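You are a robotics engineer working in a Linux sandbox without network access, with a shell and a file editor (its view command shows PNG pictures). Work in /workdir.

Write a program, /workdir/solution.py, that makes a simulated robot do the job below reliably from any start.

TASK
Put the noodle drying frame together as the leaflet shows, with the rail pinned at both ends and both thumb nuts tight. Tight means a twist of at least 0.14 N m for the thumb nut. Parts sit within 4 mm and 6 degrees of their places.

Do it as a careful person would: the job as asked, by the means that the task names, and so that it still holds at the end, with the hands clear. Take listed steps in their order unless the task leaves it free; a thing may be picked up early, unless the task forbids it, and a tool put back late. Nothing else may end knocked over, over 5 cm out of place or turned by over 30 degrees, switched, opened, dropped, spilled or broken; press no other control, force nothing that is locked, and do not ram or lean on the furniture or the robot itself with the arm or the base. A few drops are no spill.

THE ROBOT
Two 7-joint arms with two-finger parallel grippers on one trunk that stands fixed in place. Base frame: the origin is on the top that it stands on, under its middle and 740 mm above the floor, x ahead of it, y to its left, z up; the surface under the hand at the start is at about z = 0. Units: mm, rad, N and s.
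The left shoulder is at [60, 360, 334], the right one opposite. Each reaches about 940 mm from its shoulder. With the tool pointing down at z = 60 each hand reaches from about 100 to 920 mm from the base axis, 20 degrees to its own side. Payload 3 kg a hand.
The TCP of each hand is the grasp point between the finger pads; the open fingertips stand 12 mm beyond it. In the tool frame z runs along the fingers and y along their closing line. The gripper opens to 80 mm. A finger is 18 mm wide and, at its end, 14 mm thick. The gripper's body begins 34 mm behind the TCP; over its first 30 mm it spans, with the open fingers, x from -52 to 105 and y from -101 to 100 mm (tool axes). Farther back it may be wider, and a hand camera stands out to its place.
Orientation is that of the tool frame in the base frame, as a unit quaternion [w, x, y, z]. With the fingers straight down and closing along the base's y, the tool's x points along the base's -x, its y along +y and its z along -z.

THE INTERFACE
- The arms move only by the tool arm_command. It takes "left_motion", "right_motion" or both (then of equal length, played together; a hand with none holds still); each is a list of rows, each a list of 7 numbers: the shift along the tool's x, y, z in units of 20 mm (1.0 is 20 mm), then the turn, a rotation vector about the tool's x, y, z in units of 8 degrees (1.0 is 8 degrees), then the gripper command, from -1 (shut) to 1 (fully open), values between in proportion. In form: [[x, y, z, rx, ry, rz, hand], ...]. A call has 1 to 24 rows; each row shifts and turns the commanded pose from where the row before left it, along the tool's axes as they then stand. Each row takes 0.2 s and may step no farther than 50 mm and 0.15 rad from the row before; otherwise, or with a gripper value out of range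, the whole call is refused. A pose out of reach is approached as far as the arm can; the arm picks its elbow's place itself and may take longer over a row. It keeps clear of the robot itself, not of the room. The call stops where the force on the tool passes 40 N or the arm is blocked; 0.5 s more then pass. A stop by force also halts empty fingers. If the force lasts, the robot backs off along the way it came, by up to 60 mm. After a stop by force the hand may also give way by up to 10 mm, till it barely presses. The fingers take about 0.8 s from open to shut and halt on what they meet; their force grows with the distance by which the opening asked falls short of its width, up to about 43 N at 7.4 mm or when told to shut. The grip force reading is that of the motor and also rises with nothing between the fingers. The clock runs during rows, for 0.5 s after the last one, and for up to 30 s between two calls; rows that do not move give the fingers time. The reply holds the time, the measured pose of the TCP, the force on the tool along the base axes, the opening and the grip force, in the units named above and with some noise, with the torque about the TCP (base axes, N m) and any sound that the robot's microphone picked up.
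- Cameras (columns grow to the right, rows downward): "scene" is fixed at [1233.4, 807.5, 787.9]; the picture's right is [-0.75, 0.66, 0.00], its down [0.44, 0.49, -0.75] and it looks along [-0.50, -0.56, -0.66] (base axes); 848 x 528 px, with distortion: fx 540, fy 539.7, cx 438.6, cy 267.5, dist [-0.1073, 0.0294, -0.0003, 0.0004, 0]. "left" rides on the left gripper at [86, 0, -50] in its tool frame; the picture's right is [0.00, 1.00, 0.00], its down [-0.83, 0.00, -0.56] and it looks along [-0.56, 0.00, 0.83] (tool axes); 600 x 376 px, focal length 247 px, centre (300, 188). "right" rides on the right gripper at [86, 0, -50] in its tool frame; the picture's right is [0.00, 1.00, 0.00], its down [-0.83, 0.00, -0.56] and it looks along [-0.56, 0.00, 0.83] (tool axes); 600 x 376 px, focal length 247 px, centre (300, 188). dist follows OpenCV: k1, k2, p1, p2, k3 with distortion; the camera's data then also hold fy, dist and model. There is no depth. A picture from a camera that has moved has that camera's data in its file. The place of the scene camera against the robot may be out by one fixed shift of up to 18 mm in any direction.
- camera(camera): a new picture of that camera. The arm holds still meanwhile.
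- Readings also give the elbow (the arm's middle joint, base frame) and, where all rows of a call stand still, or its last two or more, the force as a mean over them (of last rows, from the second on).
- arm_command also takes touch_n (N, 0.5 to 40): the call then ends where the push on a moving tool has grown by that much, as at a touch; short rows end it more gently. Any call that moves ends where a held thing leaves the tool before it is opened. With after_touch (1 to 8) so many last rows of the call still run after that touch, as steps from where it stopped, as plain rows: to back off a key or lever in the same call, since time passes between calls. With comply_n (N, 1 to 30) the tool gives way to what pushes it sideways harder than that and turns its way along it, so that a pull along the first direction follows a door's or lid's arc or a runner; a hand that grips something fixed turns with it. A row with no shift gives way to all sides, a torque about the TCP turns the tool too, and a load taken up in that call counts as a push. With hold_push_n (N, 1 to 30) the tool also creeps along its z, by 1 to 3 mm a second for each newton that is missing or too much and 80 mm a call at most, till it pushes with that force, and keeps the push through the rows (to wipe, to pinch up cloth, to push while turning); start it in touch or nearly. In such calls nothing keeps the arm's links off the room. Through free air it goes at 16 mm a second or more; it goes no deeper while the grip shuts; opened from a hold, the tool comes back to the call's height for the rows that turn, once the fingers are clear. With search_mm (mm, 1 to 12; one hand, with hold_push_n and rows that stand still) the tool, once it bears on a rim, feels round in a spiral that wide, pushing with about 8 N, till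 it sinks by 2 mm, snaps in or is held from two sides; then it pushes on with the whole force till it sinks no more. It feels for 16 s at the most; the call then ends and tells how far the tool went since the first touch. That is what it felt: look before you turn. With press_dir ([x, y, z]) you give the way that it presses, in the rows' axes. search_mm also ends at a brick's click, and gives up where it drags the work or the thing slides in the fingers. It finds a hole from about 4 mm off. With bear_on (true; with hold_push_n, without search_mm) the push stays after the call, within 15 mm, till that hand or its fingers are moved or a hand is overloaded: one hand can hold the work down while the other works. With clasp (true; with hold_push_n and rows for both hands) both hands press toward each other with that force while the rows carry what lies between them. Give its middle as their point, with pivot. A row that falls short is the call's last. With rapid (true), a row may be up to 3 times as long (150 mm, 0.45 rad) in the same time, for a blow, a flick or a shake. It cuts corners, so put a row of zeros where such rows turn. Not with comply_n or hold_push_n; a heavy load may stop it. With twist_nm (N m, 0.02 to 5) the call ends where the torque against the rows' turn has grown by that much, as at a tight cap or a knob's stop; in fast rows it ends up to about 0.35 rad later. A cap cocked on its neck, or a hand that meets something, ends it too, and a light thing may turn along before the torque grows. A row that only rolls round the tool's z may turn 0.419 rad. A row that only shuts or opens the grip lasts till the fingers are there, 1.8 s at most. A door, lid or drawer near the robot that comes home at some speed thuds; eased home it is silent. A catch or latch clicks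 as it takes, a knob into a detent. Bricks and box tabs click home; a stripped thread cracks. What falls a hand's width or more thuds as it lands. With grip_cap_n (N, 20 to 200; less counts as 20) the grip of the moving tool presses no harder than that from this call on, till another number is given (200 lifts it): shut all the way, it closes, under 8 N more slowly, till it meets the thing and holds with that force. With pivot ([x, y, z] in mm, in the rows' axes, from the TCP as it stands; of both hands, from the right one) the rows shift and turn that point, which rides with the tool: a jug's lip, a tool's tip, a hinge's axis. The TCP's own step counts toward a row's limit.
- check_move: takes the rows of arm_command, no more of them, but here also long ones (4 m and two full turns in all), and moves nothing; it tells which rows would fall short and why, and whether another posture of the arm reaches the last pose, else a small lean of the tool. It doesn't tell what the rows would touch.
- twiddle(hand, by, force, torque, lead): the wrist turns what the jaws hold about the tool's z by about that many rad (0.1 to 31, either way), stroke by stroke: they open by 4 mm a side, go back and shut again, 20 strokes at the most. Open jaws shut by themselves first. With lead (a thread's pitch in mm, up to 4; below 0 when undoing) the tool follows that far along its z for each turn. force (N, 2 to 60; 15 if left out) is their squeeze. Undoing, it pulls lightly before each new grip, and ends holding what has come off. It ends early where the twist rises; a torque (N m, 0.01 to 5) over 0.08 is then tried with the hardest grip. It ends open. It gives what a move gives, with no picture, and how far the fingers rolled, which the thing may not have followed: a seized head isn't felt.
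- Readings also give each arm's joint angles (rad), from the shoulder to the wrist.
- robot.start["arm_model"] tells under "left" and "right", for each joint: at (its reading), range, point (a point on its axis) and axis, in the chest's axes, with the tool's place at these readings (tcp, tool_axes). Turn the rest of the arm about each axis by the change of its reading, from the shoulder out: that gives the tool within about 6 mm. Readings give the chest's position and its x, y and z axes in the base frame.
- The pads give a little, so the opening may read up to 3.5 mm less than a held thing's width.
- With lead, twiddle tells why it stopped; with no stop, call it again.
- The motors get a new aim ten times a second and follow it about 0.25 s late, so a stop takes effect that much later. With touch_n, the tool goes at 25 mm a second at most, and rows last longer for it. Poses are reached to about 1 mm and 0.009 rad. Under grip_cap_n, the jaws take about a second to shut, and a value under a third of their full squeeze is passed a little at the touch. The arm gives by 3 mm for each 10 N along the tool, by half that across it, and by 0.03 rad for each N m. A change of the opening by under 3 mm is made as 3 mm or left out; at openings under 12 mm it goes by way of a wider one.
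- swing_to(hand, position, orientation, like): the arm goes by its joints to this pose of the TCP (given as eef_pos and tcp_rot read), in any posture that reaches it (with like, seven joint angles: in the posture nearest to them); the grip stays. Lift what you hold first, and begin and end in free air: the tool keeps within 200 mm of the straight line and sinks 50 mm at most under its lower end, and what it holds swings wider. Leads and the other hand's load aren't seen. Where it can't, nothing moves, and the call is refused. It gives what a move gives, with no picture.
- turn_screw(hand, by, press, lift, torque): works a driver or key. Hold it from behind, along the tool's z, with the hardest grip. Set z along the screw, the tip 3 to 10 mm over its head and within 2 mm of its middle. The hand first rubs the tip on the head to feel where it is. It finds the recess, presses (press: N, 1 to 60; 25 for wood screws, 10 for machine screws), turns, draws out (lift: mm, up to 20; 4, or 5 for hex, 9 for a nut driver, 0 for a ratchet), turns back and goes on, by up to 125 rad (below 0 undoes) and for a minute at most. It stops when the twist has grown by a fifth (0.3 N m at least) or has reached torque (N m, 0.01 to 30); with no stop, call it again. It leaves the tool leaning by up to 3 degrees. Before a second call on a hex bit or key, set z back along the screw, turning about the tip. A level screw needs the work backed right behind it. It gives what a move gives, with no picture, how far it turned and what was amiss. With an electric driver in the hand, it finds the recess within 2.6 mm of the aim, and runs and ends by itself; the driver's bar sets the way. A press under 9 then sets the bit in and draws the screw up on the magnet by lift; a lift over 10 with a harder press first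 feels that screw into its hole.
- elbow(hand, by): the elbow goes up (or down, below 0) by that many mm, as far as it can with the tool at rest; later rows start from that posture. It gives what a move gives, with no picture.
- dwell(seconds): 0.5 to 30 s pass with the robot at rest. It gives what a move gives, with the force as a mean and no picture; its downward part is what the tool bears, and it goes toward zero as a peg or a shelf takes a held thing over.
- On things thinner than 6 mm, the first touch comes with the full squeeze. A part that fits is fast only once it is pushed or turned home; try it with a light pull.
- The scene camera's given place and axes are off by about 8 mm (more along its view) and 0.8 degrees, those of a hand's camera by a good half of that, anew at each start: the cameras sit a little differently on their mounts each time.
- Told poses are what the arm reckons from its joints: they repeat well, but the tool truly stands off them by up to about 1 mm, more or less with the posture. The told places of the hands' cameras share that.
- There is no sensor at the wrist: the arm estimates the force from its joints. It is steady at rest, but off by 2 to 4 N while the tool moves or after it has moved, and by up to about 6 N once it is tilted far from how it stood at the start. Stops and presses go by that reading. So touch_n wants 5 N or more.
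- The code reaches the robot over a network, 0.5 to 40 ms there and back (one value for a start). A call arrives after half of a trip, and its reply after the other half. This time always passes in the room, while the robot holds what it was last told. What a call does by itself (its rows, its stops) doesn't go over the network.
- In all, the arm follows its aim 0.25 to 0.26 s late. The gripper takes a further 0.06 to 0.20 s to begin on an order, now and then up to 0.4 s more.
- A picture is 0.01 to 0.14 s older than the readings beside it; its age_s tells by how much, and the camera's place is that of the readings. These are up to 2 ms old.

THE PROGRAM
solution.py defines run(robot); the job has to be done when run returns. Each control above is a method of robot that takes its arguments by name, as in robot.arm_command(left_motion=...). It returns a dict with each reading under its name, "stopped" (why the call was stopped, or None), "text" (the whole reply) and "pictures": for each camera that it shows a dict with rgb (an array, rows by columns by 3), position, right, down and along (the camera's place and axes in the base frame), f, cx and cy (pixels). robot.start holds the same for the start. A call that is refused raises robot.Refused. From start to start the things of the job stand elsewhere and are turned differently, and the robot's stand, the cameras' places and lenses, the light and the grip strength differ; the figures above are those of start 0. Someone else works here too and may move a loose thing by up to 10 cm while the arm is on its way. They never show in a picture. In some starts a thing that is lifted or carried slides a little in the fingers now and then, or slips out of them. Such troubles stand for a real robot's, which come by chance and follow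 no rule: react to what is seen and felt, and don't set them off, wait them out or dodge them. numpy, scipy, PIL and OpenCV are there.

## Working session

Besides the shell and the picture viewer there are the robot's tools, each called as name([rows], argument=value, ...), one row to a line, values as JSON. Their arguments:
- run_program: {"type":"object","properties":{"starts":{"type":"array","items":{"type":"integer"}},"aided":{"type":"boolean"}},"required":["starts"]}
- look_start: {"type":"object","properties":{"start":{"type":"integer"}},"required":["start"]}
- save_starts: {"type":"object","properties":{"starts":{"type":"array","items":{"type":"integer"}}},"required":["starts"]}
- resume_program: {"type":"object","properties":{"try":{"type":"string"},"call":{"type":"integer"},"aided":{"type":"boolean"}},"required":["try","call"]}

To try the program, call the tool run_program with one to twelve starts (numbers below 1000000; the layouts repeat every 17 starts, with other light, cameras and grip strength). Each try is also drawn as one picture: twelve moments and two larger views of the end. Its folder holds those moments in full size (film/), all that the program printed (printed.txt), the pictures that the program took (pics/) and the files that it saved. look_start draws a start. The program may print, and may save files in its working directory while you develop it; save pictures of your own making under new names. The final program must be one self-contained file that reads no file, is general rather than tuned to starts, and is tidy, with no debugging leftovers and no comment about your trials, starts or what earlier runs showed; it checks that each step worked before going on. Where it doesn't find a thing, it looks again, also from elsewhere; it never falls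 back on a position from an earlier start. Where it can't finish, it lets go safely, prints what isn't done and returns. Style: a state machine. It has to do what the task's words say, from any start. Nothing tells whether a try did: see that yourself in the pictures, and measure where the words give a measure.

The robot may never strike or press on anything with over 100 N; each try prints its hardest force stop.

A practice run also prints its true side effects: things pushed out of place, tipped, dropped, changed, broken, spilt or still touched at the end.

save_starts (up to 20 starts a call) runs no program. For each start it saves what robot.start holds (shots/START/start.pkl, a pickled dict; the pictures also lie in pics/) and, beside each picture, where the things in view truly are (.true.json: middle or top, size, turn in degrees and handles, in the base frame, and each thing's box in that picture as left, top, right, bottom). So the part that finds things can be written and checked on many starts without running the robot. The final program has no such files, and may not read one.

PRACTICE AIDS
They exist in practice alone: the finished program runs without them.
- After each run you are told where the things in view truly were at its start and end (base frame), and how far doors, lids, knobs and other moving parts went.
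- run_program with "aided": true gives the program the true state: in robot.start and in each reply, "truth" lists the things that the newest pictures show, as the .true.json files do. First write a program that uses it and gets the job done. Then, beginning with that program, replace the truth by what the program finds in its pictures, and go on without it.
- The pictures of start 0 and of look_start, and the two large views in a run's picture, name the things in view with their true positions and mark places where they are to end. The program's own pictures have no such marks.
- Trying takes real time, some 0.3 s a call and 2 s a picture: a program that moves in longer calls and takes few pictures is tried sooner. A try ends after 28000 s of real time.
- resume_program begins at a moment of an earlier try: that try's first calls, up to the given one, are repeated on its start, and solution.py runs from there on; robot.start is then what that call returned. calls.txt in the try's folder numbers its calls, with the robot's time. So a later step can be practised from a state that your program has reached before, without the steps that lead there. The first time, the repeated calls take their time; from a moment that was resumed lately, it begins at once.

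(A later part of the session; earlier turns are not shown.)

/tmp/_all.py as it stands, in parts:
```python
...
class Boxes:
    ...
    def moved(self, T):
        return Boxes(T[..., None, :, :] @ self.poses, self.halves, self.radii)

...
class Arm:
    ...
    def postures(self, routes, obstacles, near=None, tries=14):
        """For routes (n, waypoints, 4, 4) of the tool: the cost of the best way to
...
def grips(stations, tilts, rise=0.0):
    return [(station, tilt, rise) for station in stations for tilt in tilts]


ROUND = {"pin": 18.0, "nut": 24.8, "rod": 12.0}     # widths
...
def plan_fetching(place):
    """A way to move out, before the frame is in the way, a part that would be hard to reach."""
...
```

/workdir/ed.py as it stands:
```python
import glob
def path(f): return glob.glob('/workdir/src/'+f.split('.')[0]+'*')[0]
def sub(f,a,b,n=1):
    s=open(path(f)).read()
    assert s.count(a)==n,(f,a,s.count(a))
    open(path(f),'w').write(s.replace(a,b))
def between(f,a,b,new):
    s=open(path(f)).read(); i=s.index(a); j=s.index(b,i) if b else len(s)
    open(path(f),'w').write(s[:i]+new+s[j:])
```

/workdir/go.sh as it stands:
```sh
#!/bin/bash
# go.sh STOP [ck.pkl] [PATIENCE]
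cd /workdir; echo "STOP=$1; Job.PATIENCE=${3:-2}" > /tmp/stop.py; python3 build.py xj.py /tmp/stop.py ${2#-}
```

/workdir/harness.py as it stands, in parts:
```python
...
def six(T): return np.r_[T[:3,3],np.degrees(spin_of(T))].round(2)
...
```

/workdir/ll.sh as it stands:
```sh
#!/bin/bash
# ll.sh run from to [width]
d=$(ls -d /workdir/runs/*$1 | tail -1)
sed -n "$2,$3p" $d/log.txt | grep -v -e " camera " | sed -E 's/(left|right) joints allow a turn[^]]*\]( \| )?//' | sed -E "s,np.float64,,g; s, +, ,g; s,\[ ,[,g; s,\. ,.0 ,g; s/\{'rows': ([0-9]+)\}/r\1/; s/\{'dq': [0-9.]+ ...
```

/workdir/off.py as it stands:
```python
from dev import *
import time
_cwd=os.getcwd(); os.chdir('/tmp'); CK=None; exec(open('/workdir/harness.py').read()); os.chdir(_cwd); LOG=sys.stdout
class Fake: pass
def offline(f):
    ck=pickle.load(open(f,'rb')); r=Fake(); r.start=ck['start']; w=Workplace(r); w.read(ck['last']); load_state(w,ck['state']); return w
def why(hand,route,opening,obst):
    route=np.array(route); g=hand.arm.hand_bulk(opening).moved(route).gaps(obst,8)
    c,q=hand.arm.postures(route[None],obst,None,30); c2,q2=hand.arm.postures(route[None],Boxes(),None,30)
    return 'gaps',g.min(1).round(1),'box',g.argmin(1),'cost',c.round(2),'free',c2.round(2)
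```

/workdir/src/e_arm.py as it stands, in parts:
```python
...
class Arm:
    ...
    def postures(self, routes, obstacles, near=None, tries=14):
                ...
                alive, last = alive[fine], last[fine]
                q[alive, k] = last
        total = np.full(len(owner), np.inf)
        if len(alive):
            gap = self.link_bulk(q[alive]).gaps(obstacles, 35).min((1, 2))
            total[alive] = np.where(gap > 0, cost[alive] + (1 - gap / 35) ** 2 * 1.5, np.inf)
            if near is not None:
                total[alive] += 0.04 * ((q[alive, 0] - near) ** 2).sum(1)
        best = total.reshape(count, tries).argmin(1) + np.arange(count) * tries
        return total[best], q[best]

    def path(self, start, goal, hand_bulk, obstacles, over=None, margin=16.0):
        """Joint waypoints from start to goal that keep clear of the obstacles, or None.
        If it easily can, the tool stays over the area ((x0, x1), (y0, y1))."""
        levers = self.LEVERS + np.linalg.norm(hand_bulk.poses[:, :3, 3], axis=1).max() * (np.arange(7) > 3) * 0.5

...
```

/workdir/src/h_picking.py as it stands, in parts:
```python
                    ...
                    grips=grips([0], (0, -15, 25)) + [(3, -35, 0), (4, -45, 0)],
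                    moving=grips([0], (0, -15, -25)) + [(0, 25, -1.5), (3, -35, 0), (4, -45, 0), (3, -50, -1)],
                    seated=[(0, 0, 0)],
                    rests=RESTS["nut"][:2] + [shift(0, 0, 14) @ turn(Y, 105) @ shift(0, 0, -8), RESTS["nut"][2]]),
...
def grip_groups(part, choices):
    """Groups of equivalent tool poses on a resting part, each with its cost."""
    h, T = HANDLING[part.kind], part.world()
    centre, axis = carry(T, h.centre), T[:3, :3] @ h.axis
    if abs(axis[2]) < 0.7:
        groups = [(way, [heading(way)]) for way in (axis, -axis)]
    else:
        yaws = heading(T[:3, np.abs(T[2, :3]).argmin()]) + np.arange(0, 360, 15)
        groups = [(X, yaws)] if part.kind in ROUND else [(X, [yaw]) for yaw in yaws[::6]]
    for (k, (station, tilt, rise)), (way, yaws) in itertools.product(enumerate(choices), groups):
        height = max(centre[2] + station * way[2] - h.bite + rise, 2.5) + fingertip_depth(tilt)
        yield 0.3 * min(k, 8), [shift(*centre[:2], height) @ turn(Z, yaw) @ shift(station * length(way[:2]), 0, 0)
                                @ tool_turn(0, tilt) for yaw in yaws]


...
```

```bash
cd /workdir && cat > e_.py <<'E'
from ed import *
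sub('h_',"""                    moving=grips([0], (0, -15, -25)) + [(0, 25, -1.5), (3, -35, 0), (4, -45, 0), (3, -50, -1)],
""","""                    moving=grips([0], (0, -15, -25)) + [(0, 25, -1.5), (3, -35, 0), (4, -45, 0), (3, -50, -1),
                                                        (3, -40, 2), (3, -45, 4)],
""")
sub('h_',"""np.arange(0, 360, 15)
        groups = [(X, yaws)] if part.kind in ROUND else [(X, [yaw]) for yaw in yaws[::6]]""","""np.arange(0, 360, 10)
        groups = [(X, yaws)] if part.kind in ROUND else [(X, [yaw]) for yaw in yaws[::9]]""")
sub('e_',"""        best = total.reshape(count, tries).argmin(1) + np.arange(count) * tries
        return total[best], q[best]
""","""        best = total.reshape(count, tries).argmin(1) + np.arange(count) * tries
        costs, joints = total[best], q[best]
        if len(alive) and -15 < gap.max() <= 0 and tries < 50:
            close = np.unique(owner[alive][gap > -15])
            costs[close], joints[close] = self.postures(routes[close], obstacles, near, 80)
        return costs, joints
""")
sub('e_',"""        follow each (inf if there is none) and its joint angles at the waypoints.\"\"\"""","""        follow each (inf if there is none) and its joint angles at the waypoints.
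        Where the links only just fail to keep clear, more postures are tried.\"\"\"""")
E
python3 e_.py && ./go.sh 15 - 6 && cat > t_.py <<'E'
from off import *
for run in ('032_start13','027_start13'):
  for seed in range(2):
    w=offline(f'runs/{run}/ck_00.pkl'); w.moved=[]
    for h in w.hands.values(): h.arm.random=np.random.default_rng(seed)
    for k in range(5):
        t=time.time(); plan=plan_fetching(w)
        if not plan: print('none',round(time.time()-t)); break
        print(plan.part.kind,plan.hand.name,round(plan.cost,1),plan.part.local[:3,3].round(),six(plan.grip),plan.opening,plan.rest[:3,3].round(),round(time.time()-t),'s')
        plan.part.local=plan.rest; w.moved.append(plan.part)
E
time python3 t_.py
```

```text
2722 lines
FETCH nut 4.707088042431224 True
nut right 2.4 [854. -28.   0.] [  -2.82   -1.03   18.99 -163.66  -28.86  -51.6 ] 38.8 [ 624. -418.    0.] 20 s
FETCH nut inf False
nut left 8.4 [893.  73.   0.] [ -2.82   1.03  20.98 160.56 -28.31  58.44] 28.8 [516. 410.   0.] 18 s
none 15
FETCH nut 4.705205436272691 True
nut right 2.4 [854. -28.   0.] [  -2.82   -1.03   18.99 -163.66  -28.86  -51.6 ] 38.8 [ 624. -418.    0.] 18 s
FETCH nut inf False
nut left 8.7 [893.  73.   0.] [ -2.82   1.03  20.98 160.56 -28.31  58.44] 28.8 [516. 410.   0.] 17 s
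none 15
FETCH nut 4.7048965664880535 True
nut right 2.4 [854. -28.   0.] [  -2.82   -1.03   18.99 -163.66  -28.86  -51.6 ] 38.8 [ 624. -418.    0.] 18 s
FETCH nut inf False
nut left 8.4 [893.  73.   0.] [ -2.82   1.03  20.98 160.56 -28.31  58.44] 28.8 [516. 410.   0.] 18 s
none 15
FETCH nut 4.702969897217433 True
nut right 2.4 [854. -28.   0.] [  -2.82   -1.03   18.99 -163.66  -28.86  -51.6 ] 38.8 [ 624. -418.    0.] 19 s
FETCH nut inf False
nut left 8.4 [893.  73.   0.] [ -2.82   1.03  20.98 160.56 -28.31  58.44] 28.8 [444. 626.   0.] 20 s
none 17
real	3m29.968s
user	3m27.848s
sys	0m0.834s
```

```bash
cd /workdir && grep -n "TROUBLE\|STATE\|PLAN" runs/032_start24/log.txt | sed -n 30,60p; ./ll.sh 032_start24 575 700 210
```

```text
291:STATE pick
308:STATE join
437:STATE choose
439:STATE settle
464:STATE choose
465:PLAN pin left 1.47 [849.75 431.87  29.  ] [ -4.75   8.23  18.48 123.4  -71.24  60.19] False cpu 136.6
466:STATE pick
485:STATE join
516:STATE choose
518:PLAN pin left 0.52 [834.2  284.2   29.01] [ -2.2    8.21  17.79 104.27 -80.01  60.2 ] False cpu 139.7
519:STATE pick
534:STATE join
571:STATE choose
573:PLAN arm left 0.7 [741.81 758.91  -0.02] [  0.    -0.    16.61 120.95 120.95 -12.71] False cpu 142.8
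574:STATE pick
591:STATE join
659:TROUBLE the arm does not go in
660:STATE recover
662:STATE inspect
678:STATE choose
679:STATE join
708:STATE choose
710:PLAN arm left 0.08 [561.74 627.68   0.  ] [ -0.     0.    15.   127.28 127.28   0.  ] False cpu 149.6
711:STATE pick
726:STATE join
753:STATE choose
755:PLAN nut left 0.04 [372. 734.   0.] [   0.      0.     16.     90.   -155.88   -0.  ] False cpu 156.0
756:STATE pick
773:STATE join
801:STATE choose
803:STATE settle
#318 t=495.4 swing r [577.2 298.1 379.2] F[0.7 0.7 -0.9] gap 79.6  
#319 t=496.6 swing r [729.0 5.3 371.6] F[1.1 -0.4 -1.1] gap 79.6  
#320 t=497.8 swing r [728.9 -331.0 379.1] F[0.3 -0.7 -0.1] gap 79.6  
 SWING from [-0.094 0.169 0.148 1.841 -0.045 0.785 0.637] like [-0.44 -0.08 0.01 2.07 -0.06 0.98 0.67] to [570.0 -600.0 387.] got [-0.321 -0.084 -0.101 2.073 -0.075 0.976 0.682]
#321 t=499.0 swing r [569.1 -600.4 386.9] F[0.9 0.0 1.8] gap 79.6  
#322 t=501.0 swing r [331.6 -719.9 379.4] F[-0.1 0.2 2.1] gap 79.6  
#323 t=502.6 swing l [683.0 590.0 78.9] F[0.8 -1.0 0.4] gap 79.9  
#324 t=503.9 swing l [742.2 758.9 71.3] F[0.6 -1.8 1.1] gap 79.9  
 = v104l
 = v105s
#327 t=505.5 arm_c l [741.7 758.3 61.4] F[0.9 -0.8 0.9] gap 42.1 r4 
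#328 t=508.2 arm_c l [741.7 758.6 17.1] F[1.7 -0.7 1.1] gap 42.1 {touch_n: 15 rows: 11} 
#329 t=509.5 arm_c l [741.7 758.5 16.9] F[1.6 -0.7 1.1] gap 27.4 r2 
#330 t=510.9 arm_c l [741.5 758.2 71.4] F[1.0 -0.6 0.3] gap 27.4 r4 
STATE join
 = v106l
 grip arm 0.95 161
#332 t=512.3 swing l [791.7 551.8 183.1] F[-0.8 -1.2 0.3] gap 27.4  
#333 t=513.5 swing l [759.0 340.2 284.3] F[1.0 -0.2 0.2] gap 27.4  
#334 t=514.8 swing l [650.1 166.5 360.0] F[0.3 -0.3 1.2] gap 27.4  
#335 t=515.8 swing l [650.2 166.1 264.4] F[0.2 -1.0 0.8] gap 27.4  
 = v107l
 grip arm 0.93 157
 fit plank 1.00/35 upright 1.00/86,0.53/41 rail 0.94/80 arm 0.93/169
 aim inhand [4.13 -0.19 16.26 -120.99 -120.59 12.78] host [-116.0 -0.04 27.96 0.82 -0.08 0.13]
#337 t=519.0 arm_c l [661.1 115.8 240.4] F[1.3 -0.3 0.0] gap 27.4 r12 
 over [-1.5 -1.6 27.5] [1.3 -0.3 0.0 ]
#338 t=523.6 arm_c l [654.9 120.0 235.6] F[0.7 -0.5 2.2] gap 27.4 {touch_n: 12 rows: 22} STOP the force on the tool changed by a
entered arm True [0.1 1.0 21.9] [0.7 -0.5 2.2]
#339 t=526.1 arm_c l [651.9 166.1 262.8] F[0.9 -1.6 -0.5] gap 27.4 r10 
 = v108l
 grip arm 0.92 157
 fit plank 1.00/31 upright 1.00/87,0.74/44 rail 0.96/80 arm 0.93/169
 aim inhand [4.11 -0.2 16.29 -121.0 -120.6 12.74] host [-116.03 -0.03 28.02 0.96 -0.32 -0.16]
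#341 t=529.4 arm_c l [660.4 116.1 240.2] F[1.4 0.4 1.1] gap 27.4 r12 
 over [-0.2 -1.0 27.0 ] [1.4 0.4 1.1]
#342 t=534.1 arm_c l [654.5 120.8 235.7] F[0.6 -0.7 1.0] gap 27.4 {touch_n: 12 rows: 22} STOP the force on the tool changed by a
entered arm True [1.8 1.3 21.7] [0.6 -0.7 1.0 ]
#343 t=536.6 arm_c l [652.8 165.2 262.8] F[-0.6 -1.1 0.6] gap 27.4 r10 
 = v109l
 grip arm 0.9 153
 fit plank 1.00/34 upright 1.00/88,0.82/44 rail 0.93/79 arm 0.90/169
 aim inhand [4.09 -0.18 16.3 -121.01 -120.61 12.74] host [-116.04 -0.03 28.11 0.96 -0.2 0.02]
#345 t=540.0 arm_c l [662.4 115.7 239.8] F[0.6 -1.2 -0.5] gap 27.4 r12 
 over [-0.7 -2.8 26.3] [0.6 -1.2 -0.5]
#346 t=544.4 arm_c l [658.1 118.8 235.3] F[-0.5 -1.0 4.0] gap 27.4 {touch_n: 12 rows: 22} STOP the force on the tool changed by a
entered arm True [-0.1 -1.7 21.0 ] [-0.5 -1.0 4.0 ]
#347 t=547.0 arm_c l [653.0 163.5 262.3] F[1.3 -1.1 0.9] gap 27.4 r10 
 = v110l
 grip arm 0.91 154
 fit plank 1.00/32 upright 1.00/82,0.78/43 rail 0.97/82 arm 0.91/169
 aim inhand [4.09 -0.17 16.32 -121.01 -120.63 12.71] host [-116.04 -0.01 28.28 0.86 -0.24 0.11]
#349 t=550.5 arm_c l [660.3 114.6 240.0] F[0.2 -0.6 0.2] gap 27.4 r12 
 over [-1.6 -1.1 26.1] [0.2 -0.6 0.2]
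#350 t=555.0 arm_c l [655.5 117.7 235.6] F[-0.7 -1.0 1.9] gap 27.4 {touch_n: 12 rows: 22} STOP the force on the tool changed by a
entered arm True [-1.0 0.4 20.9] [-0.7 -1.0 1.9]
#351 t=557.5 arm_c l [652.5 164.6 264.7] F[2.0 -0.6 0.5] gap 27.4 r10 
 = v111l
 grip arm 0.9 153
 fit plank 1.00/34 upright 1.00/87,0.82/42 rail 0.97/79 arm 0.91/169
 aim inhand [4.09 -0.17 16.34 -121.02 -120.67 12.76] host [-116.05 -0.03 28.17 0.75 -0.24 0.05]
#353 t=560.8 arm_c l [661.2 116.1 241.5] F[1.8 0.1 0.3] gap 27.4 r12 
 over [0.1 -2.4 27.7] [1.8 0.1 0.3]
#354 t=565.5 arm_c l [654.2 121.2 235.8] F[0.9 -1.1 1.3] gap 27.4 {touch_n: 12 rows: 22} STOP the force on the tool changed by a
entered arm True [2.6 0.8 21.2] [0.9 -1.1 1.3]
#355 t=568.0 arm_c l [652.3 165.4 263.3] F[1.3 -0.6 0.7] gap 27.4 r10 
 = v112l
 grip arm 0.91 156
 fit plank 1.00/36 upright 1.00/86,0.85/43 rail 0.95/80 arm 0.91/169
 aim inhand [4.08 -0.17 16.35 -121.02 -120.67 12.74] host [-116.05 -0.02 28.27 0.81 -0.2 0.07]
#357 t=571.4 arm_c l [660.9 115.1 239.5] F[0.9 -1.6 0.7] gap 27.4 r12 
 over [-1.0 -1.9 25.6] [0.9 -1.6 0.7]
#358 t=575.9 arm_c l [654.8 118.5 235.9] F[0.7 -0.9 2.7] gap 27.4 {touch_n: 12 rows: 22} STOP the force on the tool changed by a
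entered arm True [-0.1 0.7 21.3] [0.7 -0.9 2.7]
#359 t=578.5 arm_c l [651.1 163.9 263.8] F[0.5 -0.7 -0.1] gap 27.4 r10 
TROUBLE the arm does not go in
STATE recover
#360 t=580.0 dwell r [331.6 -719.6 379.5] F[-0.2 -0.1 1.4] gap 79.6 {seconds: 1} 
STATE inspect
#361 t=581.4 swing l [653.7 153.3 310.2] F[0.8 -0.5 -0.5] gap 27.4  
#362 t=582.7 swing l [629.7 137.0 370.5] F[0.9 1.1 -0.8] gap 27.4  
 = v113l
#364 t=584.0 swing l [628.6 248.9 361.6] F[0.6 -0.9 0.4] gap 27.4  
#365 t=585.3 swing l [612.9 353.2 361.5] F[-0.5 -0.5 0.0] gap 27.4  
 = v114l
 = v115s
 fit plank 0.99/90 upright 0.90/131,0.90/54 rail 0.92/67 pin 0.84/10
 inspect pin [-0.03 0.04 0.05 0.02 -0.02 0.0 ] 0.84 9 [0.91 0.71]
 inspect pin [0.0 0.0 0.0 0.0 -0.0 0.] 0.0 0 [0.0 0.]
 inspect upright [-0.1 0.05 0.03 0.02 -0.16 0.02] 0.9 119 [0.86 0.81]
 inspect upright [0.06 0.04 0.03 0.3 0.45 0.3 ] 0.9 49 [0.75 0.83]
STATE choose
STATE join
 = v116l
 grip arm 0.85 145
 SWING from [-0.183 0.19 0.016 1.763 0.506 1.56 0.126] like [-0.06 0.2 0.14 1.9 0.15 1.14 0.34] to [640.0 287.0 292.] got [0.003 0.199 0.079 1.902 0.168 1.138 0.326]
#369 t=588.6 swing l [640.9 287.3 292.1] F[-0.2 0.0 0.0] gap 27.4  
#370 t=589.9 swing l [649.6 166.0 264.1] F[0.7 -1.0 0.8] gap 27.4  
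 = v117l
 grip arm 0.88 151
SHIFTED rail [-1.37 0.16 97.83 -0.39 0.1 0.16] [-5.37 0.09 97.73 -0.46 0.13 0.18] 369 379
 fit plank 1.00/32 upright 1.00/86,0.75/42 rail 0.96/82 arm 0.88/170
 aim inhand [4.05 -0.19 16.41 -121.01 -120.69 12.73] host [-116.03 -0.01 28.05 0.7 -0.28 0.02]
#372 t=593.1 arm_c l [659.8 114.9 240.5] F[0.9 -0.9 0.7] gap 27.4 r12 
 over [-1.3 -1.3 27.6] [0.9 -0.9 0.7]
#373 t=598.0 arm_c l [653.9 120.1 224.9] F[0.4 -0.3 -0.2] gap 27.4 {touch_n: 12 rows: 22} 
entered arm False [1.2 0.7 11.2] [0.4 -0.3 -0.2]
#374 t=599.4 arm_c l [654.2 119.6 215.4] F[-0.5 -0.5 4.4] gap 27.4 {touch_n: 10 rows: 4} 
home [0.6 0.4 1.7] [-0.5 -0.5 4.4]
#375 t=600.9 arm_c l [654.1 119.4 215.4] F[0.6 -0.8 0.5] gap 38.5 r2 
#376 t=602.4 arm_c l [646.6 119.1 252.1] F[1.1 -1.4 0.8] gap 38.5 r5 
#377 t=603.8 arm_c l [646.3 118.4 252.2] F[1.3 -1.4 0.9] gap 79.9 r2 
```

```bash
cd /workdir && ./ll.sh 032_start24 700 760 230; grep -n JUDGE runs/032_start24/log.txt | cut -c1-260 | head -12; cat harness.py xj.py
```

```text
#377 t=603.8 arm_c l [646.3 118.4 252.2] F[1.3 -1.4 0.9] gap 79.9 r2 
 = v118l
 = v119s
SHIFTED rail [-5.18 0.18 97.24 -0.27 0.12 0.01] [-1.94 0.01 96.91 -0.25 0.06 0.01] 608 663
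 fit plank 0.99/123 upright 0.87/100,0.74/64 rail 0.91/181 arm 0.94/249 pin 0.73/7
seated arm [0.85 0.54 -0.12 -0.03 0.27 -0.11] host [-115.91 0.07 28.77 0.17 -0.11 -0.04]
STATE choose
CHECKPOINT 06 call 379 cpu 149.1
PLAN arm left 0.08 [561.74 627.68 0.0 ] [-0.0 0.0 15.0 127.28 127.28 0.0 ] False cpu 149.6
STATE pick
#380 t=605.9 swing l [645.4 117.8 280.0] F[0.3 -0.7 0.1] gap 79.9  
 SWING from [0.182 0.232 0.243 1.96 -0.222 0.796 0.637] like [-0.18 0.17 0.15 2.01 -0.11 0.88 0.1 ] to [661.0 391.0 279.] got [-0.113 0.175 0.077 2.007 -0.098 0.883 0.089]
#381 t=607.4 swing l [660.9 392.2 279.5] F[1.6 -0.9 1.7] gap 79.9  
 SWING from [-0.113 0.175 0.077 2.007 -0.098 0.883 0.089] like [-0.55 0.12 0.06 2.06 -0.01 0.96 -0.43] to [562.0 628.0 280.] got [-0.483 0.115 -0.009 2.063 0.0 0.963 -0.443]
#382 t=608.9 swing l [561.6 628.7 280.1] F[0.9 -1.3 0.9] gap 79.9  
#383 t=610.3 swing l [561.7 627.6 70.3] F[-0.4 -1.5 1.4] gap 79.9  
 = v120l
 = v121s
#386 t=612.0 arm_c l [561.4 626.7 60.8] F[-0.1 -0.3 1.7] gap 41.8 r4 
#387 t=614.7 arm_c l [561.5 627.3 15.5] F[0.5 -0.4 1.1] gap 41.8 {touch_n: 15 rows: 11} 
#388 t=616.1 arm_c l [561.5 627.3 15.6] F[0.8 -0.2 1.0] gap 27.7 r2 
#389 t=617.6 arm_c l [561.2 626.8 70.1] F[-0.4 -1.2 -0.2] gap 27.7 r5 
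STATE join
 = v122l
 grip arm 0.91 193
#391 t=619.1 swing l [611.0 453.3 262.3] F[0.1 -0.4 0.4] gap 27.7  
 SWING from [-0.162 0.11 -0.003 2.119 -0.01 0.913 -0.08] like [-0.03 0.14 -0.03 2.08 0.01 0.92 0.03] to [628.0 395.0 262.] got [-0.101 0.136 0.042 2.084 -0.009 0.918 0.035]
#392 t=620.0 swing l [627.8 394.7 262.5] F[0.3 -0.9 1.0] gap 27.7  
 = v123l
 grip arm 0.95 202
 fit plank 0.97/100 upright 0.91/63,1.00/26 rail 0.96/123 arm 0.95/211
 aim inhand [0.19 -0.16 14.6 -127.17 -127.25 0.2 ] host [115.99 -0.06 27.87 -0.08 0.04 0.03]
#394 t=623.1 arm_c l [637.3 346.4 239.8] F[1.3 0.3 0.4] gap 27.7 r12 
 over [-1.2 -1.8 27.9] [1.3 0.3 0.4]
#395 t=628.0 arm_c l [631.7 350.9 223.9] F[0.5 -0.6 0.9] gap 27.7 {touch_n: 12 rows: 22} 
entered arm False [1.0 0.6 11.5] [0.5 -0.6 0.9]
#396 t=629.4 arm_c l [632.2 350.8 213.4] F[-0.9 -0.9 4.3] gap 27.7 {touch_n: 10 rows: 4} 
home [0.8 0.1 1.0 ] [-0.9 -0.9 4.3]
#397 t=630.9 arm_c l [632.4 350.8 211.1] F[-0.2 -0.4 1.5] gap 37.4 r2 
#398 t=632.4 arm_c l [632.0 350.9 251.3] F[0.1 -0.9 1.1] gap 37.4 r5 
#399 t=633.9 arm_c l [632.0 350.8 251.4] F[0.0 -0.8 1.2] gap 79.9 r2 
 = v124l
 = v125s
 fit plank 0.93/190 upright 0.84/66,0.95/87 rail 0.93/169 arm 0.88/48,0.90/286 pin 0.81/7
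seated arm [0.22 -0.07 0.94 0.26 0.12 0.13] host [115.91 -0.14 27.77 -0.2 -0.05 -0.19]
STATE choose
CHECKPOINT 07 call 401 cpu 150.9
PLAN nut left 0.04 [372.0 734.0 0.] [0.0 0.0 16.0 90.0 -155.88 -0.0 ] False cpu 156.0
STATE pick
#402 t=640.4 swing l [632.3 351.2 280.5] F[0.3 -0.6 0.4] gap 79.9  
 SWING from [0.012 0.122 0.002 2.053 0.005 0.962 0.094] like [-0.35 0.0 -0.08 2.2 -0.01 0.94 0.14] to [542.0 582.0 283.] got [-0.211 0.0 -0.222 2.206 -0.002 0.93 0.134]
#403 t=641.7 swing l [540.5 583.1 282.4] F[0.6 -0.7 1.6] gap 79.9  
 SWING from [-0.211 0.0 -0.222 2.206 -0.002 0.93 0.134] like [-0.72 -0.12 -0.15 2.35 -0.02 0.91 0.19] to [372.0 734.0 280.] got [-0.651 -0.119 -0.222 2.349 -0.033 0.908 0.195]
1235:JUDGE upright 0.8 2.0 | rail 2.3 | pin 1.6 2.6 | arm 0.6 1.9 | nut 0.6 1.9 | rod 1.1 0.5 0.3 0.9 2.7 0.7 t 1297.1
import pickle,time as _time
np.set_printoptions(precision=2,suppress=True,linewidth=200)
LOG=open('log.txt','w',buffering=1)
def log(*a): print(*a,file=LOG)
class Spy:
    def __init__(s,robot): s._r=robot; s.start=robot.start; s.Refused=robot.Refused; s.n=0; s.truth={}; s.time=0; s.last=robot.start; s.note(robot.start)
    def note(s,r):
        if r.get('truth'): s.lasttruth=r['truth']
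    def __getattr__(s,k):
        f=getattr(s._r,k)
        def g(**a):
            try: r=f(**a)
            except s.Refused as e:
                log('REFUSED',k,e,np.round(a.get('position',0)),np.round(a.get('like',0),2),s.last.get(a.get('hand','left')+'_joint angles')); raise
            s.n+=1; s.note(r)
            if k=='camera':
                log(f'#{s.n} camera',a['camera']); s.pic=r['pictures'][a['camera']]
            else:
                before,s.last=s.last,r
                h=a.get('hand') or ('left' if 'left_motion' in a else 'right')
                ex={x:(np.round(y,2).tolist() if isinstance(y,(list,float)) else y) for x,y in a.items() if x not in('hand','position','orientation','like','left_motion','right_motion')}
                if k=='arm_command': ex['rows']=len(a[h+'_motion'])
                if k=='swing_to':
                    ex['dq']=round(float(np.abs(np.array(a['like'])-r[h+'_joint angles']).max()),3)
                    if ex['dq']>0.06: log('  SWING from',before[h+'_joint angles'],'like',np.round(a['like'],2),'to',np.round(a['position']),'got',r[h+'_joint angles'])
                log(f"#{s.n} t={r['time']:.1f} {k[:5]} {h[0]} {r[h+'_eef_pos']} F{r[h+'_ft_force']} gap {r[h+'_finger_gap']}",ex,('STOP '+r['stopped'].split('): ')[-1][:34]) if r['stopped'] else '')
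                extra=[l for l in r['text'].split('\n') if l and not l.startswith(('left_','right_','time','chest','truth','stopped','left joints allow','right joints allow','stops so far'))]
                if extra: log('    ',' | '.join(extra)[:400])
            return r
        return g
def keep(view,name,**more):
    d=dict(rgb=view.rgb,focal=view.focal,centre=view.centre,dist=view.distortion,mount=view.mount.local,owner=view.mount.parent,tools={k:n.local for k,n in view.tools.items()},bulk=(view.bulk.poses,view.bulk.halves,view.bulk.radii),**more)
    pickle.dump(d,open(name+'.pkl','wb'))
import base64,zlib
_N=[0]
_oldpic=Workplace.picture
def _pic(self,camera):
    v=_oldpic(self,camera); _N[0]+=1; v.name=f'v{_N[0]:03d}{camera[0]}'; log('   =',v.name); VIEWS.append((v,self)); return v
VIEWS=[]
Workplace.picture=_pic
def dump_state(w):
    idx={id(p):k for k,p in enumerate(w.parts)}
    return dict(parts=[(p.kind,p.local.copy(),idx.get(id(p.parent),p.parent if isinstance(p.parent,str) else None),{k:v for k,v in vars(p).items() if k not in('kind','local','parent','shape')}) for p in w.parts],
        hands={n:dict(mount=h.mount.local,told=h.told_mount,aim=h.aim,opening=h.opening,parked=h.parked,held=h.held_width,load=idx.get(id(h.load))) for n,h in w.hands.items()},scene=w.scene_mount.local,colours=w.table_colours,bare=None if w.bare_table is None else np.packbits(w.bare_table),top=w.table_top)
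def flush():
    for v,w in VIEWS: keep(v,v.name,state=dump_state(w))
    VIEWS.clear()
_oldcall=Hand.call
def _call(self,control,**a):
    flush(); return _oldcall(self,control,**a)
Hand.call=_call
def checkpoint(w,name,**more):
    r=w.robot; st={k:v for k,v in r.start.items() if k not in('pictures','truth','text')}
    st['pictures']={c:{k:v for k,v in p.items() if k!='rgb'} for c,p in r.start['pictures'].items()}
    pickle.dump(dict(state=dump_state(w),start=st,call=r.n,last={k:v for k,v in r.last.items() if k not in('pictures','truth','text')},**more),open(f'ck_{name}.pkl','wb')); log('CHECKPOINT',name,'call',r.n,'cpu',round(_time.process_time(),1))
def load_state(w,s):
    w.parts=[Part(k,T) for k,T,_,_ in s['parts']]
    for p,(_,_,par,ex) in zip(w.parts,s['parts']): p.parent=w.parts[par] if isinstance(par,int) else par; vars(p).update(ex)
    for p in w.parts:
        if p.parent is not None and p.anchor is None: p.anchor=p.local if isinstance(p.parent,str) else shift(np.sign(p.local[0,3])*POST_X,0,PLANK_TOP)
    w.plank=next((p for p in w.parts if p.kind=='plank'),None)
    for n,d in s['hands'].items():
        h=w.hands[n]; h.mount.local,h.told_mount,h.aim,h.opening,h.parked=d['mount'],d['told'],d['aim'],d['opening'],d['parked']; h.held_width=d.get('held',0); h.load=None if d['load'] is None else w.parts[d['load']]
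    w.scene_mount.local=s['scene']; w.table_colours=s['colours']; w.unseen=Boxes()
    G=ground(REACH,4)
    if 'top' in s: w.bare_table=np.unpackbits(s['bare'])[:G[...,0].size].reshape(G.shape[:2])>0; w.table_top=s['top']
    else:
        O=ground(((150,980),(-800,900)),4); b=np.unpackbits(s['bare'])[:O[...,0].size].reshape(O.shape[:2]); w.table_top=np.percentile(O[b>0][:,:2],(.7,99.3),axis=0).T
        w.bare_table=cv2.medianBlur(sample(b,(G[...,:2]-(150,-800))/4),3)>0
def resumed(robot):
    ck=pickle.loads(zlib.decompress(base64.b64decode(CK))); robot.start=ck['start']; robot.n=ck['call']; robot.last=ck['last']
    w=Workplace(robot); w.read(ck['last']); load_state(w,ck['state']); _N[0]=ck['call']; return w,ck
def slots_of(w):
    slots=frame_slots(w.plank)
    for s in slots:
        if s.host.part is not None:
            c=[p for p in w.parts if p.kind==s.kind and isinstance(p.parent,Part) and length(p.world()[:3,3]-s.seat()[:3,3])<(30 if s.kind=='rail' else 14)]
            if c and s.kind=='rail' and c[0].local[0,0]<0 and not any(p.parent is c[0] for p in w.parts): c[0].attach(c[0].parent,c[0].local@turn(Z,180))
            s.part=c[0] if c else None; s.settled=bool(c) and length(s.error())<4
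    return slots
def truths(robot,*names): return [(t['name'],t['centre'],{k:v for k,v in t.items() if k not in('name','centre','box','size')}) for t in getattr(robot,'lasttruth',[]) if any(n in t['name'] for n in names)]
def six(T): return np.r_[T[:3,3],np.degrees(spin_of(T))].round(2)
_oldread=Workplace.read
TRACK=[]
def _read(self,reply):
    _oldread(self,reply); TRACK.append((getattr(self.robot,'n',0),{n:(h.joints,h.gap) for n,h in self.hands.items()}))
    if 'leant' in reply.get('text','') or reply.get('stopped'):
        for n,h in self.hands.items():
            g=h.arm.link_bulk(h.joints).gaps(self.obstacles(),60)
            if g.min()<30: log('   near',n,h.joints.tolist(),g.round(0))
Workplace.read=_read
def shares(result):
    parts=list(dict.fromkeys(m.part for m in result.matches)); out={}
    for p in parts:
        if result.expected(p)>3: out.setdefault(p.kind,[]).append('%.2f/%d'%(result.share(p),result.expected(p)))
    return ' '.join(k+' '+','.join(v) for k,v in out.items())
_oldmeasure=measure_frame
def measure_frame(*a,**k):
    r=_oldmeasure(*a,**k); log('  fit',shares(r)); return r
def judge(robot):
    things={}
    for c in ('left','right','scene'):
        for t in robot.camera(camera=c).get('truth') or []: things[(t['name'],tuple(t['centre']))]=t
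    things=list(things.values()); pl=[t for t in things if 'plank' in t['name']]
    if not pl: return
    P=inverse(shift(*pl[0]['centre'][:2],0)@turn(Z,pl[0]['yaw']))
    places={'upright':[(s*116,0,118.5) for s in (-1,1)],'rail':[(0,0,97.5)],'pin':[(s*134,0,101.5) for s in (-1,1)],'arm':[(s*116,0,209) for s in (-1,1)],'nut':[(s*116,0,228) for s in (-1,1)],'rod':[(0,y,216.8) for y in NOTCHES]}
    out=[]
    for k,ps in places.items():
        c=np.array([carry(P,t['centre']) for t in things if t['name'].endswith(k)]).reshape(-1,3)
        out.append(k+' '+' '.join('%.1f'%np.linalg.norm(c-p,axis=1).min() if len(c) else '-' for p in ps))
    log('JUDGE',' | '.join(out),'t',robot.last['time'])
def run(robot):
    robot=Spy(robot)
    try:
        if CK:
            w,ck=resumed(robot); job=Job.__new__(Job); job.place=w; job.slots=slots_of(w); job.slot=job.plan=None; job.troubles=0; job.fetched=[]; job.inspected=False; job.robot=robot; state=job.choose
        else: job=Job(robot); state=job.survey
        old=Job.choose; seen=[None]
        def choose(self):
            n=sum(s.part is not None for s in self.slots)
            if n!=seen[0]:
                if seen[0] is not None or not CK: checkpoint(self.place,'%02d'%n)
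                seen[0]=n
            if n>=STOP and n<15 and all(s.settled for s in self.slots if s.part): return None
            return old(self)
        Job.choose=choose
        if CK: state=job.choose
        job.run(state)
        judge(robot)
    finally: flush()
```

```bash
cd /workdir && grep -n "TROUBLE" runs/032_start31/log.txt; ./ll.sh 032_start31 735 900 190 | grep -v SWING
```

```text
244:TROUBLE the rail has slipped out of the fingers
759:TROUBLE the frame is not where it was
875:TROUBLE the nut does not go in
#398 t=570.8 arm_c l [593.2 34.2 244.8] F[1.2 1.8 8.1] gap 22.6 {touch_n: 12 rows: 7} 
entered nut False [-0.0 -0.8 13.0 ] [1.2 1.8 8.1]
#399 t=571.9 arm_c l [592.7 34.3 259.1] F[1.1 2.7 -4.3] gap 22.6 r3 
#400 t=573.5 swing r [513.9 -550.9 293.0] F[2.2 -1.3 0.8] gap 79.6  
#401 t=575.6 swing r [611.5 -312.8 243.5] F[2.2 -1.1 2.8] gap 79.6  
#402 t=577.0 swing r [632.4 -83.8 246.7] F[2.9 -3.6 5.2] gap 79.6  
 = v129l
 = v130r
 grip nut 0.69 33
 fit plank 0.69/36 upright 0.83/83,0.76/7 arm 0.43/298 pin 0.56/12 rail 0.36/50 nut 0.71/47
 aim inhand [-5.92 -0.08 11.96 49.07 117.8 25.21] host [-115.91 -0.04 28.35 0.02 0.93 -0.03]
#405 t=579.2 arm_c l [591.5 35.0 252.0] F[2.9 0.6 -0.3] gap 22.6 r3 
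 over [0.4 -0.1 18.9] [2.9 0.6 -0.3]
#406 t=581.1 arm_c l [592.0 34.6 244.6] F[3.3 0.7 4.8] gap 22.6 {touch_n: 12 rows: 7} 
entered nut False [0.2 -0.7 11.5] [3.3 0.7 4.8]
#407 t=582.3 arm_c l [591.4 34.4 260.5] F[2.1 0.9 -4.0] gap 22.6 r3 
 = v131l
 = v132r
 grip nut 0.71 32
LOST FRAME plank 0.63/32 upright 0.78/87,0.69/7 arm 0.41/296 pin 0.61/12 rail 0.31/53 nut 0.66/45
TROUBLE the frame is not where it was
STATE recover
#410 t=585.0 dwell r [632.4 -83.9 246.6] F[3.1 -2.9 5.0] gap 79.6 {seconds: 1} 
#411 t=588.1 arm_c r [642.7 -122.2 239.3] F[3.7 -1.9 3.6] gap 79.6 {touch_n: 20 rows: 5} 
STATE inspect
#412 t=590.1 swing l [629.6 246.8 294.0] F[1.2 1.4 0.1] gap 22.6  
#413 t=591.3 swing l [587.1 451.0 325.2] F[0.7 0.9 -0.4] gap 22.6  
#414 t=592.7 swing l [480.3 615.2 354.4] F[-1.0 0.5 -1.2] gap 22.6  
#415 t=594.0 swing l [329.1 719.2 380.5] F[0.0 -0.1 -0.5] gap 22.6  
#416 t=595.2 swing r [643.3 -121.8 347.6] F[3.1 -2.8 4.5] gap 79.6  
#417 t=596.5 swing r [629.5 -55.4 336.2] F[2.0 -2.8 3.4] gap 79.6  
#418 t=597.8 swing r [625.1 -0.4 347.2] F[2.2 -0.2 2.4] gap 79.6  
 = v133r
#420 t=599.8 swing r [582.6 51.0 301.0] F[0.5 -0.9 1.6] gap 79.6  
#421 t=601.5 swing r [563.7 102.3 287.7] F[1.4 0.9 0.5] gap 79.6  
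#422 t=603.3 swing r [556.0 168.6 308.7] F[0.3 0.1 -2.4] gap 79.6  
#423 t=605.1 swing r [542.4 246.7 364.4] F[1.7 0.1 0.4] gap 79.6  
 = v134r
 = v135s
 fit plank 0.99/183 upright 0.92/92,0.85/100 arm 0.95/303,0.96/283 pin 0.88/8,0.66/3 rail 0.94/129
 inspect arm [0.08 -0.06 0.24 -0.09 0.33 0.16] 0.95 290 [0.98 0.97]
 inspect arm [-0.07 -0.29 0.16 -0.06 -0.43 0.02] 0.96 272 [0.97 0.98]
 inspect pin [-0.01 -0.02 0.02 0.04 -0.04 0.0 ] 0.88 8 [0.95 0.7 ]
 inspect pin [-0.04 -0.01 -0.0 0.01 -0.05 0.0 ] 0.66 2 [0.93 0.7 ]
STATE choose
STATE join
#426 t=608.5 swing r [676.5 -11.5 365.2] F[-0.1 -0.5 -0.9] gap 79.6  
#427 t=609.7 swing r [685.8 -326.8 373.3] F[0.9 0.0 0.5] gap 79.6  
#428 t=611.0 swing r [545.1 -590.8 384.2] F[1.1 -1.6 0.6] gap 79.6  
#429 t=612.2 swing r [328.9 -720.4 380.1] F[2.3 -1.2 2.5] gap 79.6  
 = v136l
 grip nut 0.84 26
#431 t=614.8 swing l [523.3 565.6 341.9] F[-0.5 2.0 -1.2] gap 22.6  
#432 t=616.3 swing l [624.5 313.8 298.5] F[0.8 2.7 0.2] gap 22.6  
#433 t=618.4 swing l [591.0 33.6 259.9] F[1.7 0.6 -1.0] gap 22.6  
 = v137l
 grip nut 0.71 22
 fit plank 0.94/23 arm 0.99/110 rail 0.64/8 nut 0.71/31
 aim inhand [-6.22 -0.05 12.14 49.07 117.79 25.22] host [-115.98 0.0 28.0 0.12 0.47 -0.0 ]
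#435 t=620.4 arm_c l [591.3 34.3 249.5] F[1.6 1.4 0.7] gap 22.6 r3 
 over [0.2 0.3 17.5] [1.6 1.4 0.7]
#436 t=622.4 arm_c l [592.5 34.4 244.6] F[1.7 0.9 9.8] gap 22.6 {touch_n: 12 rows: 7} 
entered nut False [0.2 -1.0 12.6] [1.7 0.9 9.8]
#437 t=623.5 arm_c l [591.4 34.0 259.0] F[1.2 0.9 -3.7] gap 22.6 r3 
#438 t=625.9 swing r [587.1 -457.2 345.7] F[0.7 -2.9 1.1] gap 79.6  
#439 t=627.2 swing r [614.5 -65.7 314.3] F[1.8 -1.0 1.0] gap 79.6  
 = v138l
 = v139r
 grip nut 0.6 26
 fit plank 0.99/58 upright 0.80/86,0.63/6 arm 0.40/293 pin 0.26/13 rail 0.37/51 nut 0.55/42
 aim inhand [-6.52 0.02 12.24 49.05 117.78 25.22] host [-115.95 0.07 28.69 -0.12 0.62 -0.28]
#442 t=629.5 arm_c l [590.5 33.5 253.5] F[2.1 0.7 -0.5] gap 22.6 r3 
 over [-0.8 0.3 19.3] [2.1 0.7 -0.5]
#443 t=631.4 arm_c l [591.2 34.3 244.8] F[2.3 0.9 2.8] gap 22.6 {touch_n: 12 rows: 7} 
entered nut False [0.1 -0.4 10.6] [2.3 0.9 2.8]
#444 t=632.8 arm_c l [590.9 33.6 261.8] F[1.7 0.8 -4.2] gap 22.6 r4 
 = v140l
 = v141r
 grip nut 0.68 29
 fit plank 0.92/60 upright 0.80/88,0.59/7 arm 0.37/293 pin 0.50/13 rail 0.37/54 nut 0.71/42
 aim inhand [-6.56 0.29 12.26 49.03 117.79 25.22] host [-116.04 0.2 28.97 -0.54 0.92 -0.01]
#447 t=635.0 arm_c l [590.0 33.8 253.6] F[1.7 1.6 -3.0] gap 22.6 r3 
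 over [-0.1 -0.9 18.6] [1.7 1.6 -3.0 ]
#448 t=636.9 arm_c l [589.2 33.8 245.4] F[2.7 1.6 2.3] gap 22.6 {touch_n: 12 rows: 7} 
entered nut False [0.0 -0.1 10.4] [2.7 1.6 2.3]
#449 t=638.3 arm_c l [588.8 33.9 262.2] F[2.1 1.2 -4.6] gap 22.6 r4 
 = v142l
 = v143r
 grip nut 0.65 28
SHIFTED rail [1.33 0.34 97.86 -0.44 0.0 -0.05] [2.15 0.44 97.63 -0.33 -0.19 0.01] 294 301
 fit plank 0.97/63 upright 0.74/88,0.63/7 arm 0.40/292 pin 0.46/12 rail 0.30/54 nut 0.69/42
 aim inhand [-6.71 0.13 12.36 49.04 117.77 25.22] host [-116.03 0.15 28.96 -0.68 0.89 -0.02]
#452 t=640.8 arm_c l [586.2 33.9 256.1] F[1.9 1.7 -2.0] gap 22.6 r3 
 over [0.0 1.8 19.0 ] [1.9 1.7 -2.0 ]
#453 t=642.9 arm_c l [587.1 33.2 252.4] F[0.1 2.0 1.8] gap 22.6 {touch_n: 12 rows: 7} STOP the force on the tool changed by a
entered nut True [-0.6 1.0 15.3] [0.1 2.0 1.8]
#454 t=644.1 arm_c l [586.1 34.6 262.9] F[1.7 0.7 -1.9] gap 22.6 r3 
 = v144l
 = v145r
 grip nut 0.82 35
SHIFTED upright [-115.85 -0.16 28.39 -0.21 0.48 0.06] [-115.9 -0.08 28.0 0.01 0.43 -0.3 ] 445 489
 fit plank 1.00/52 upright 0.94/82,1.00/9 arm 0.96/280 pin 0.91/12 rail 0.72/52 nut 0.71/42
 aim inhand [-6.45 0.09 12.21 49.05 117.79 25.22] host [-115.9 -0.08 28.0 0.01 0.43 -0.3 ]
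#457 t=646.0 arm_c l [590.2 34.6 252.1] F[1.7 1.1 4.5] gap 22.6 r3 
 over [1.3 1.4 19.3] [1.7 1.1 4.5]
#458 t=647.7 arm_c l [591.5 33.6 251.2] F[2.6 1.9 -0.6] gap 22.6 {touch_n: 12 rows: 7} STOP the force on the tool changed by a
entered nut True [0.2 0.1 18.4] [2.6 1.9 -0.6]
#459 t=648.8 arm_c l [591.5 34.0 260.0] F[1.8 0.7 -0.3] gap 22.6 r3 
 = v146l
 = v147r
 grip nut 0.65 27
 fit plank 1.00/53 upright 0.93/84,1.00/7 arm 0.95/297 pin 0.96/12 rail 0.81/51 nut 0.58/43
 aim inhand [-6.4 -0.01 12.23 49.06 117.78 25.22] host [-115.89 -0.12 28.21 -0.01 0.26 -0.25]
#462 t=650.4 arm_c l [591.8 31.9 252.2] F[1.0 1.3 3.6] gap 22.6 r3 
 over [-1.3 -0.3 19.7] [1.0 1.3 3.6]
#463 t=652.4 arm_c l [592.7 33.1 244.5] F[2.4 1.8 7.5] gap 22.6 {touch_n: 12 rows: 7} 
entered nut False [-0.1 -1.3 12.0 ] [2.4 1.8 7.5]
#464 t=653.5 arm_c l [591.0 33.3 259.2] F[1.9 1.0 -3.3] gap 22.6 r3 
TROUBLE the nut does not go in
STATE recover
#465 t=655.1 dwell r [614.2 -66.3 314.0] F[1.4 -0.5 1.0] gap 79.6 {seconds: 1} 
#466 t=658.1 arm_c r [617.7 -91.6 343.9] F[1.5 -1.4 3.2] gap 79.6 {touch_n: 20 rows: 5} 
STATE inspect
#467 t=659.1 swing l [630.2 110.6 283.2] F[0.6 0.1 -0.6] gap 22.6  
#468 t=660.5 swing l [623.3 369.9 316.4] F[1.9 0.2 0.1] gap 22.6  
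#469 t=661.8 swing l [509.8 589.1 356.2] F[1.2 0.5 -0.1] gap 22.6  
#470 t=663.9 swing l [330.8 719.6 380.0] F[-1.5 0.7 -1.6] gap 22.6  
#471 t=665.5 swing r [611.9 -46.3 350.3] F[1.0 -2.3 2.0] gap 79.6  
#472 t=667.1 swing r [608.3 -16.2 350.9] F[0.6 -0.7 1.0] gap 79.6  
#473 t=668.8 swing r [607.7 1.2 349.6] F[1.2 -2.0 1.2] gap 79.6  
 = v148r
#475 t=670.7 swing r [595.5 74.6 330.9] F[-1.0 -3.4 0.4] gap 79.6  
#476 t=672.5 swing r [579.9 155.3 338.2] F[-0.1 -0.1 0.5] gap 79.6  
#477 t=674.3 swing r [558.0 235.8 371.0] F[1.1 -0.8 -0.5] gap 79.6  
 = v149r
 = v150s
 fit plank 0.99/216 upright 0.88/110,0.88/98 arm 0.96/295,0.97/348 pin 0.58/8,0.79/7 rail 0.90/115
 inspect arm [-0.04 -0.08 0.27 -0.05 0.36 0.22] 0.96 284 [0.98 0.98]
 inspect arm [0.16 -0.12 0.25 -0.08 -0.87 -0.09] 0.97 337 [0.97 0.98]
```

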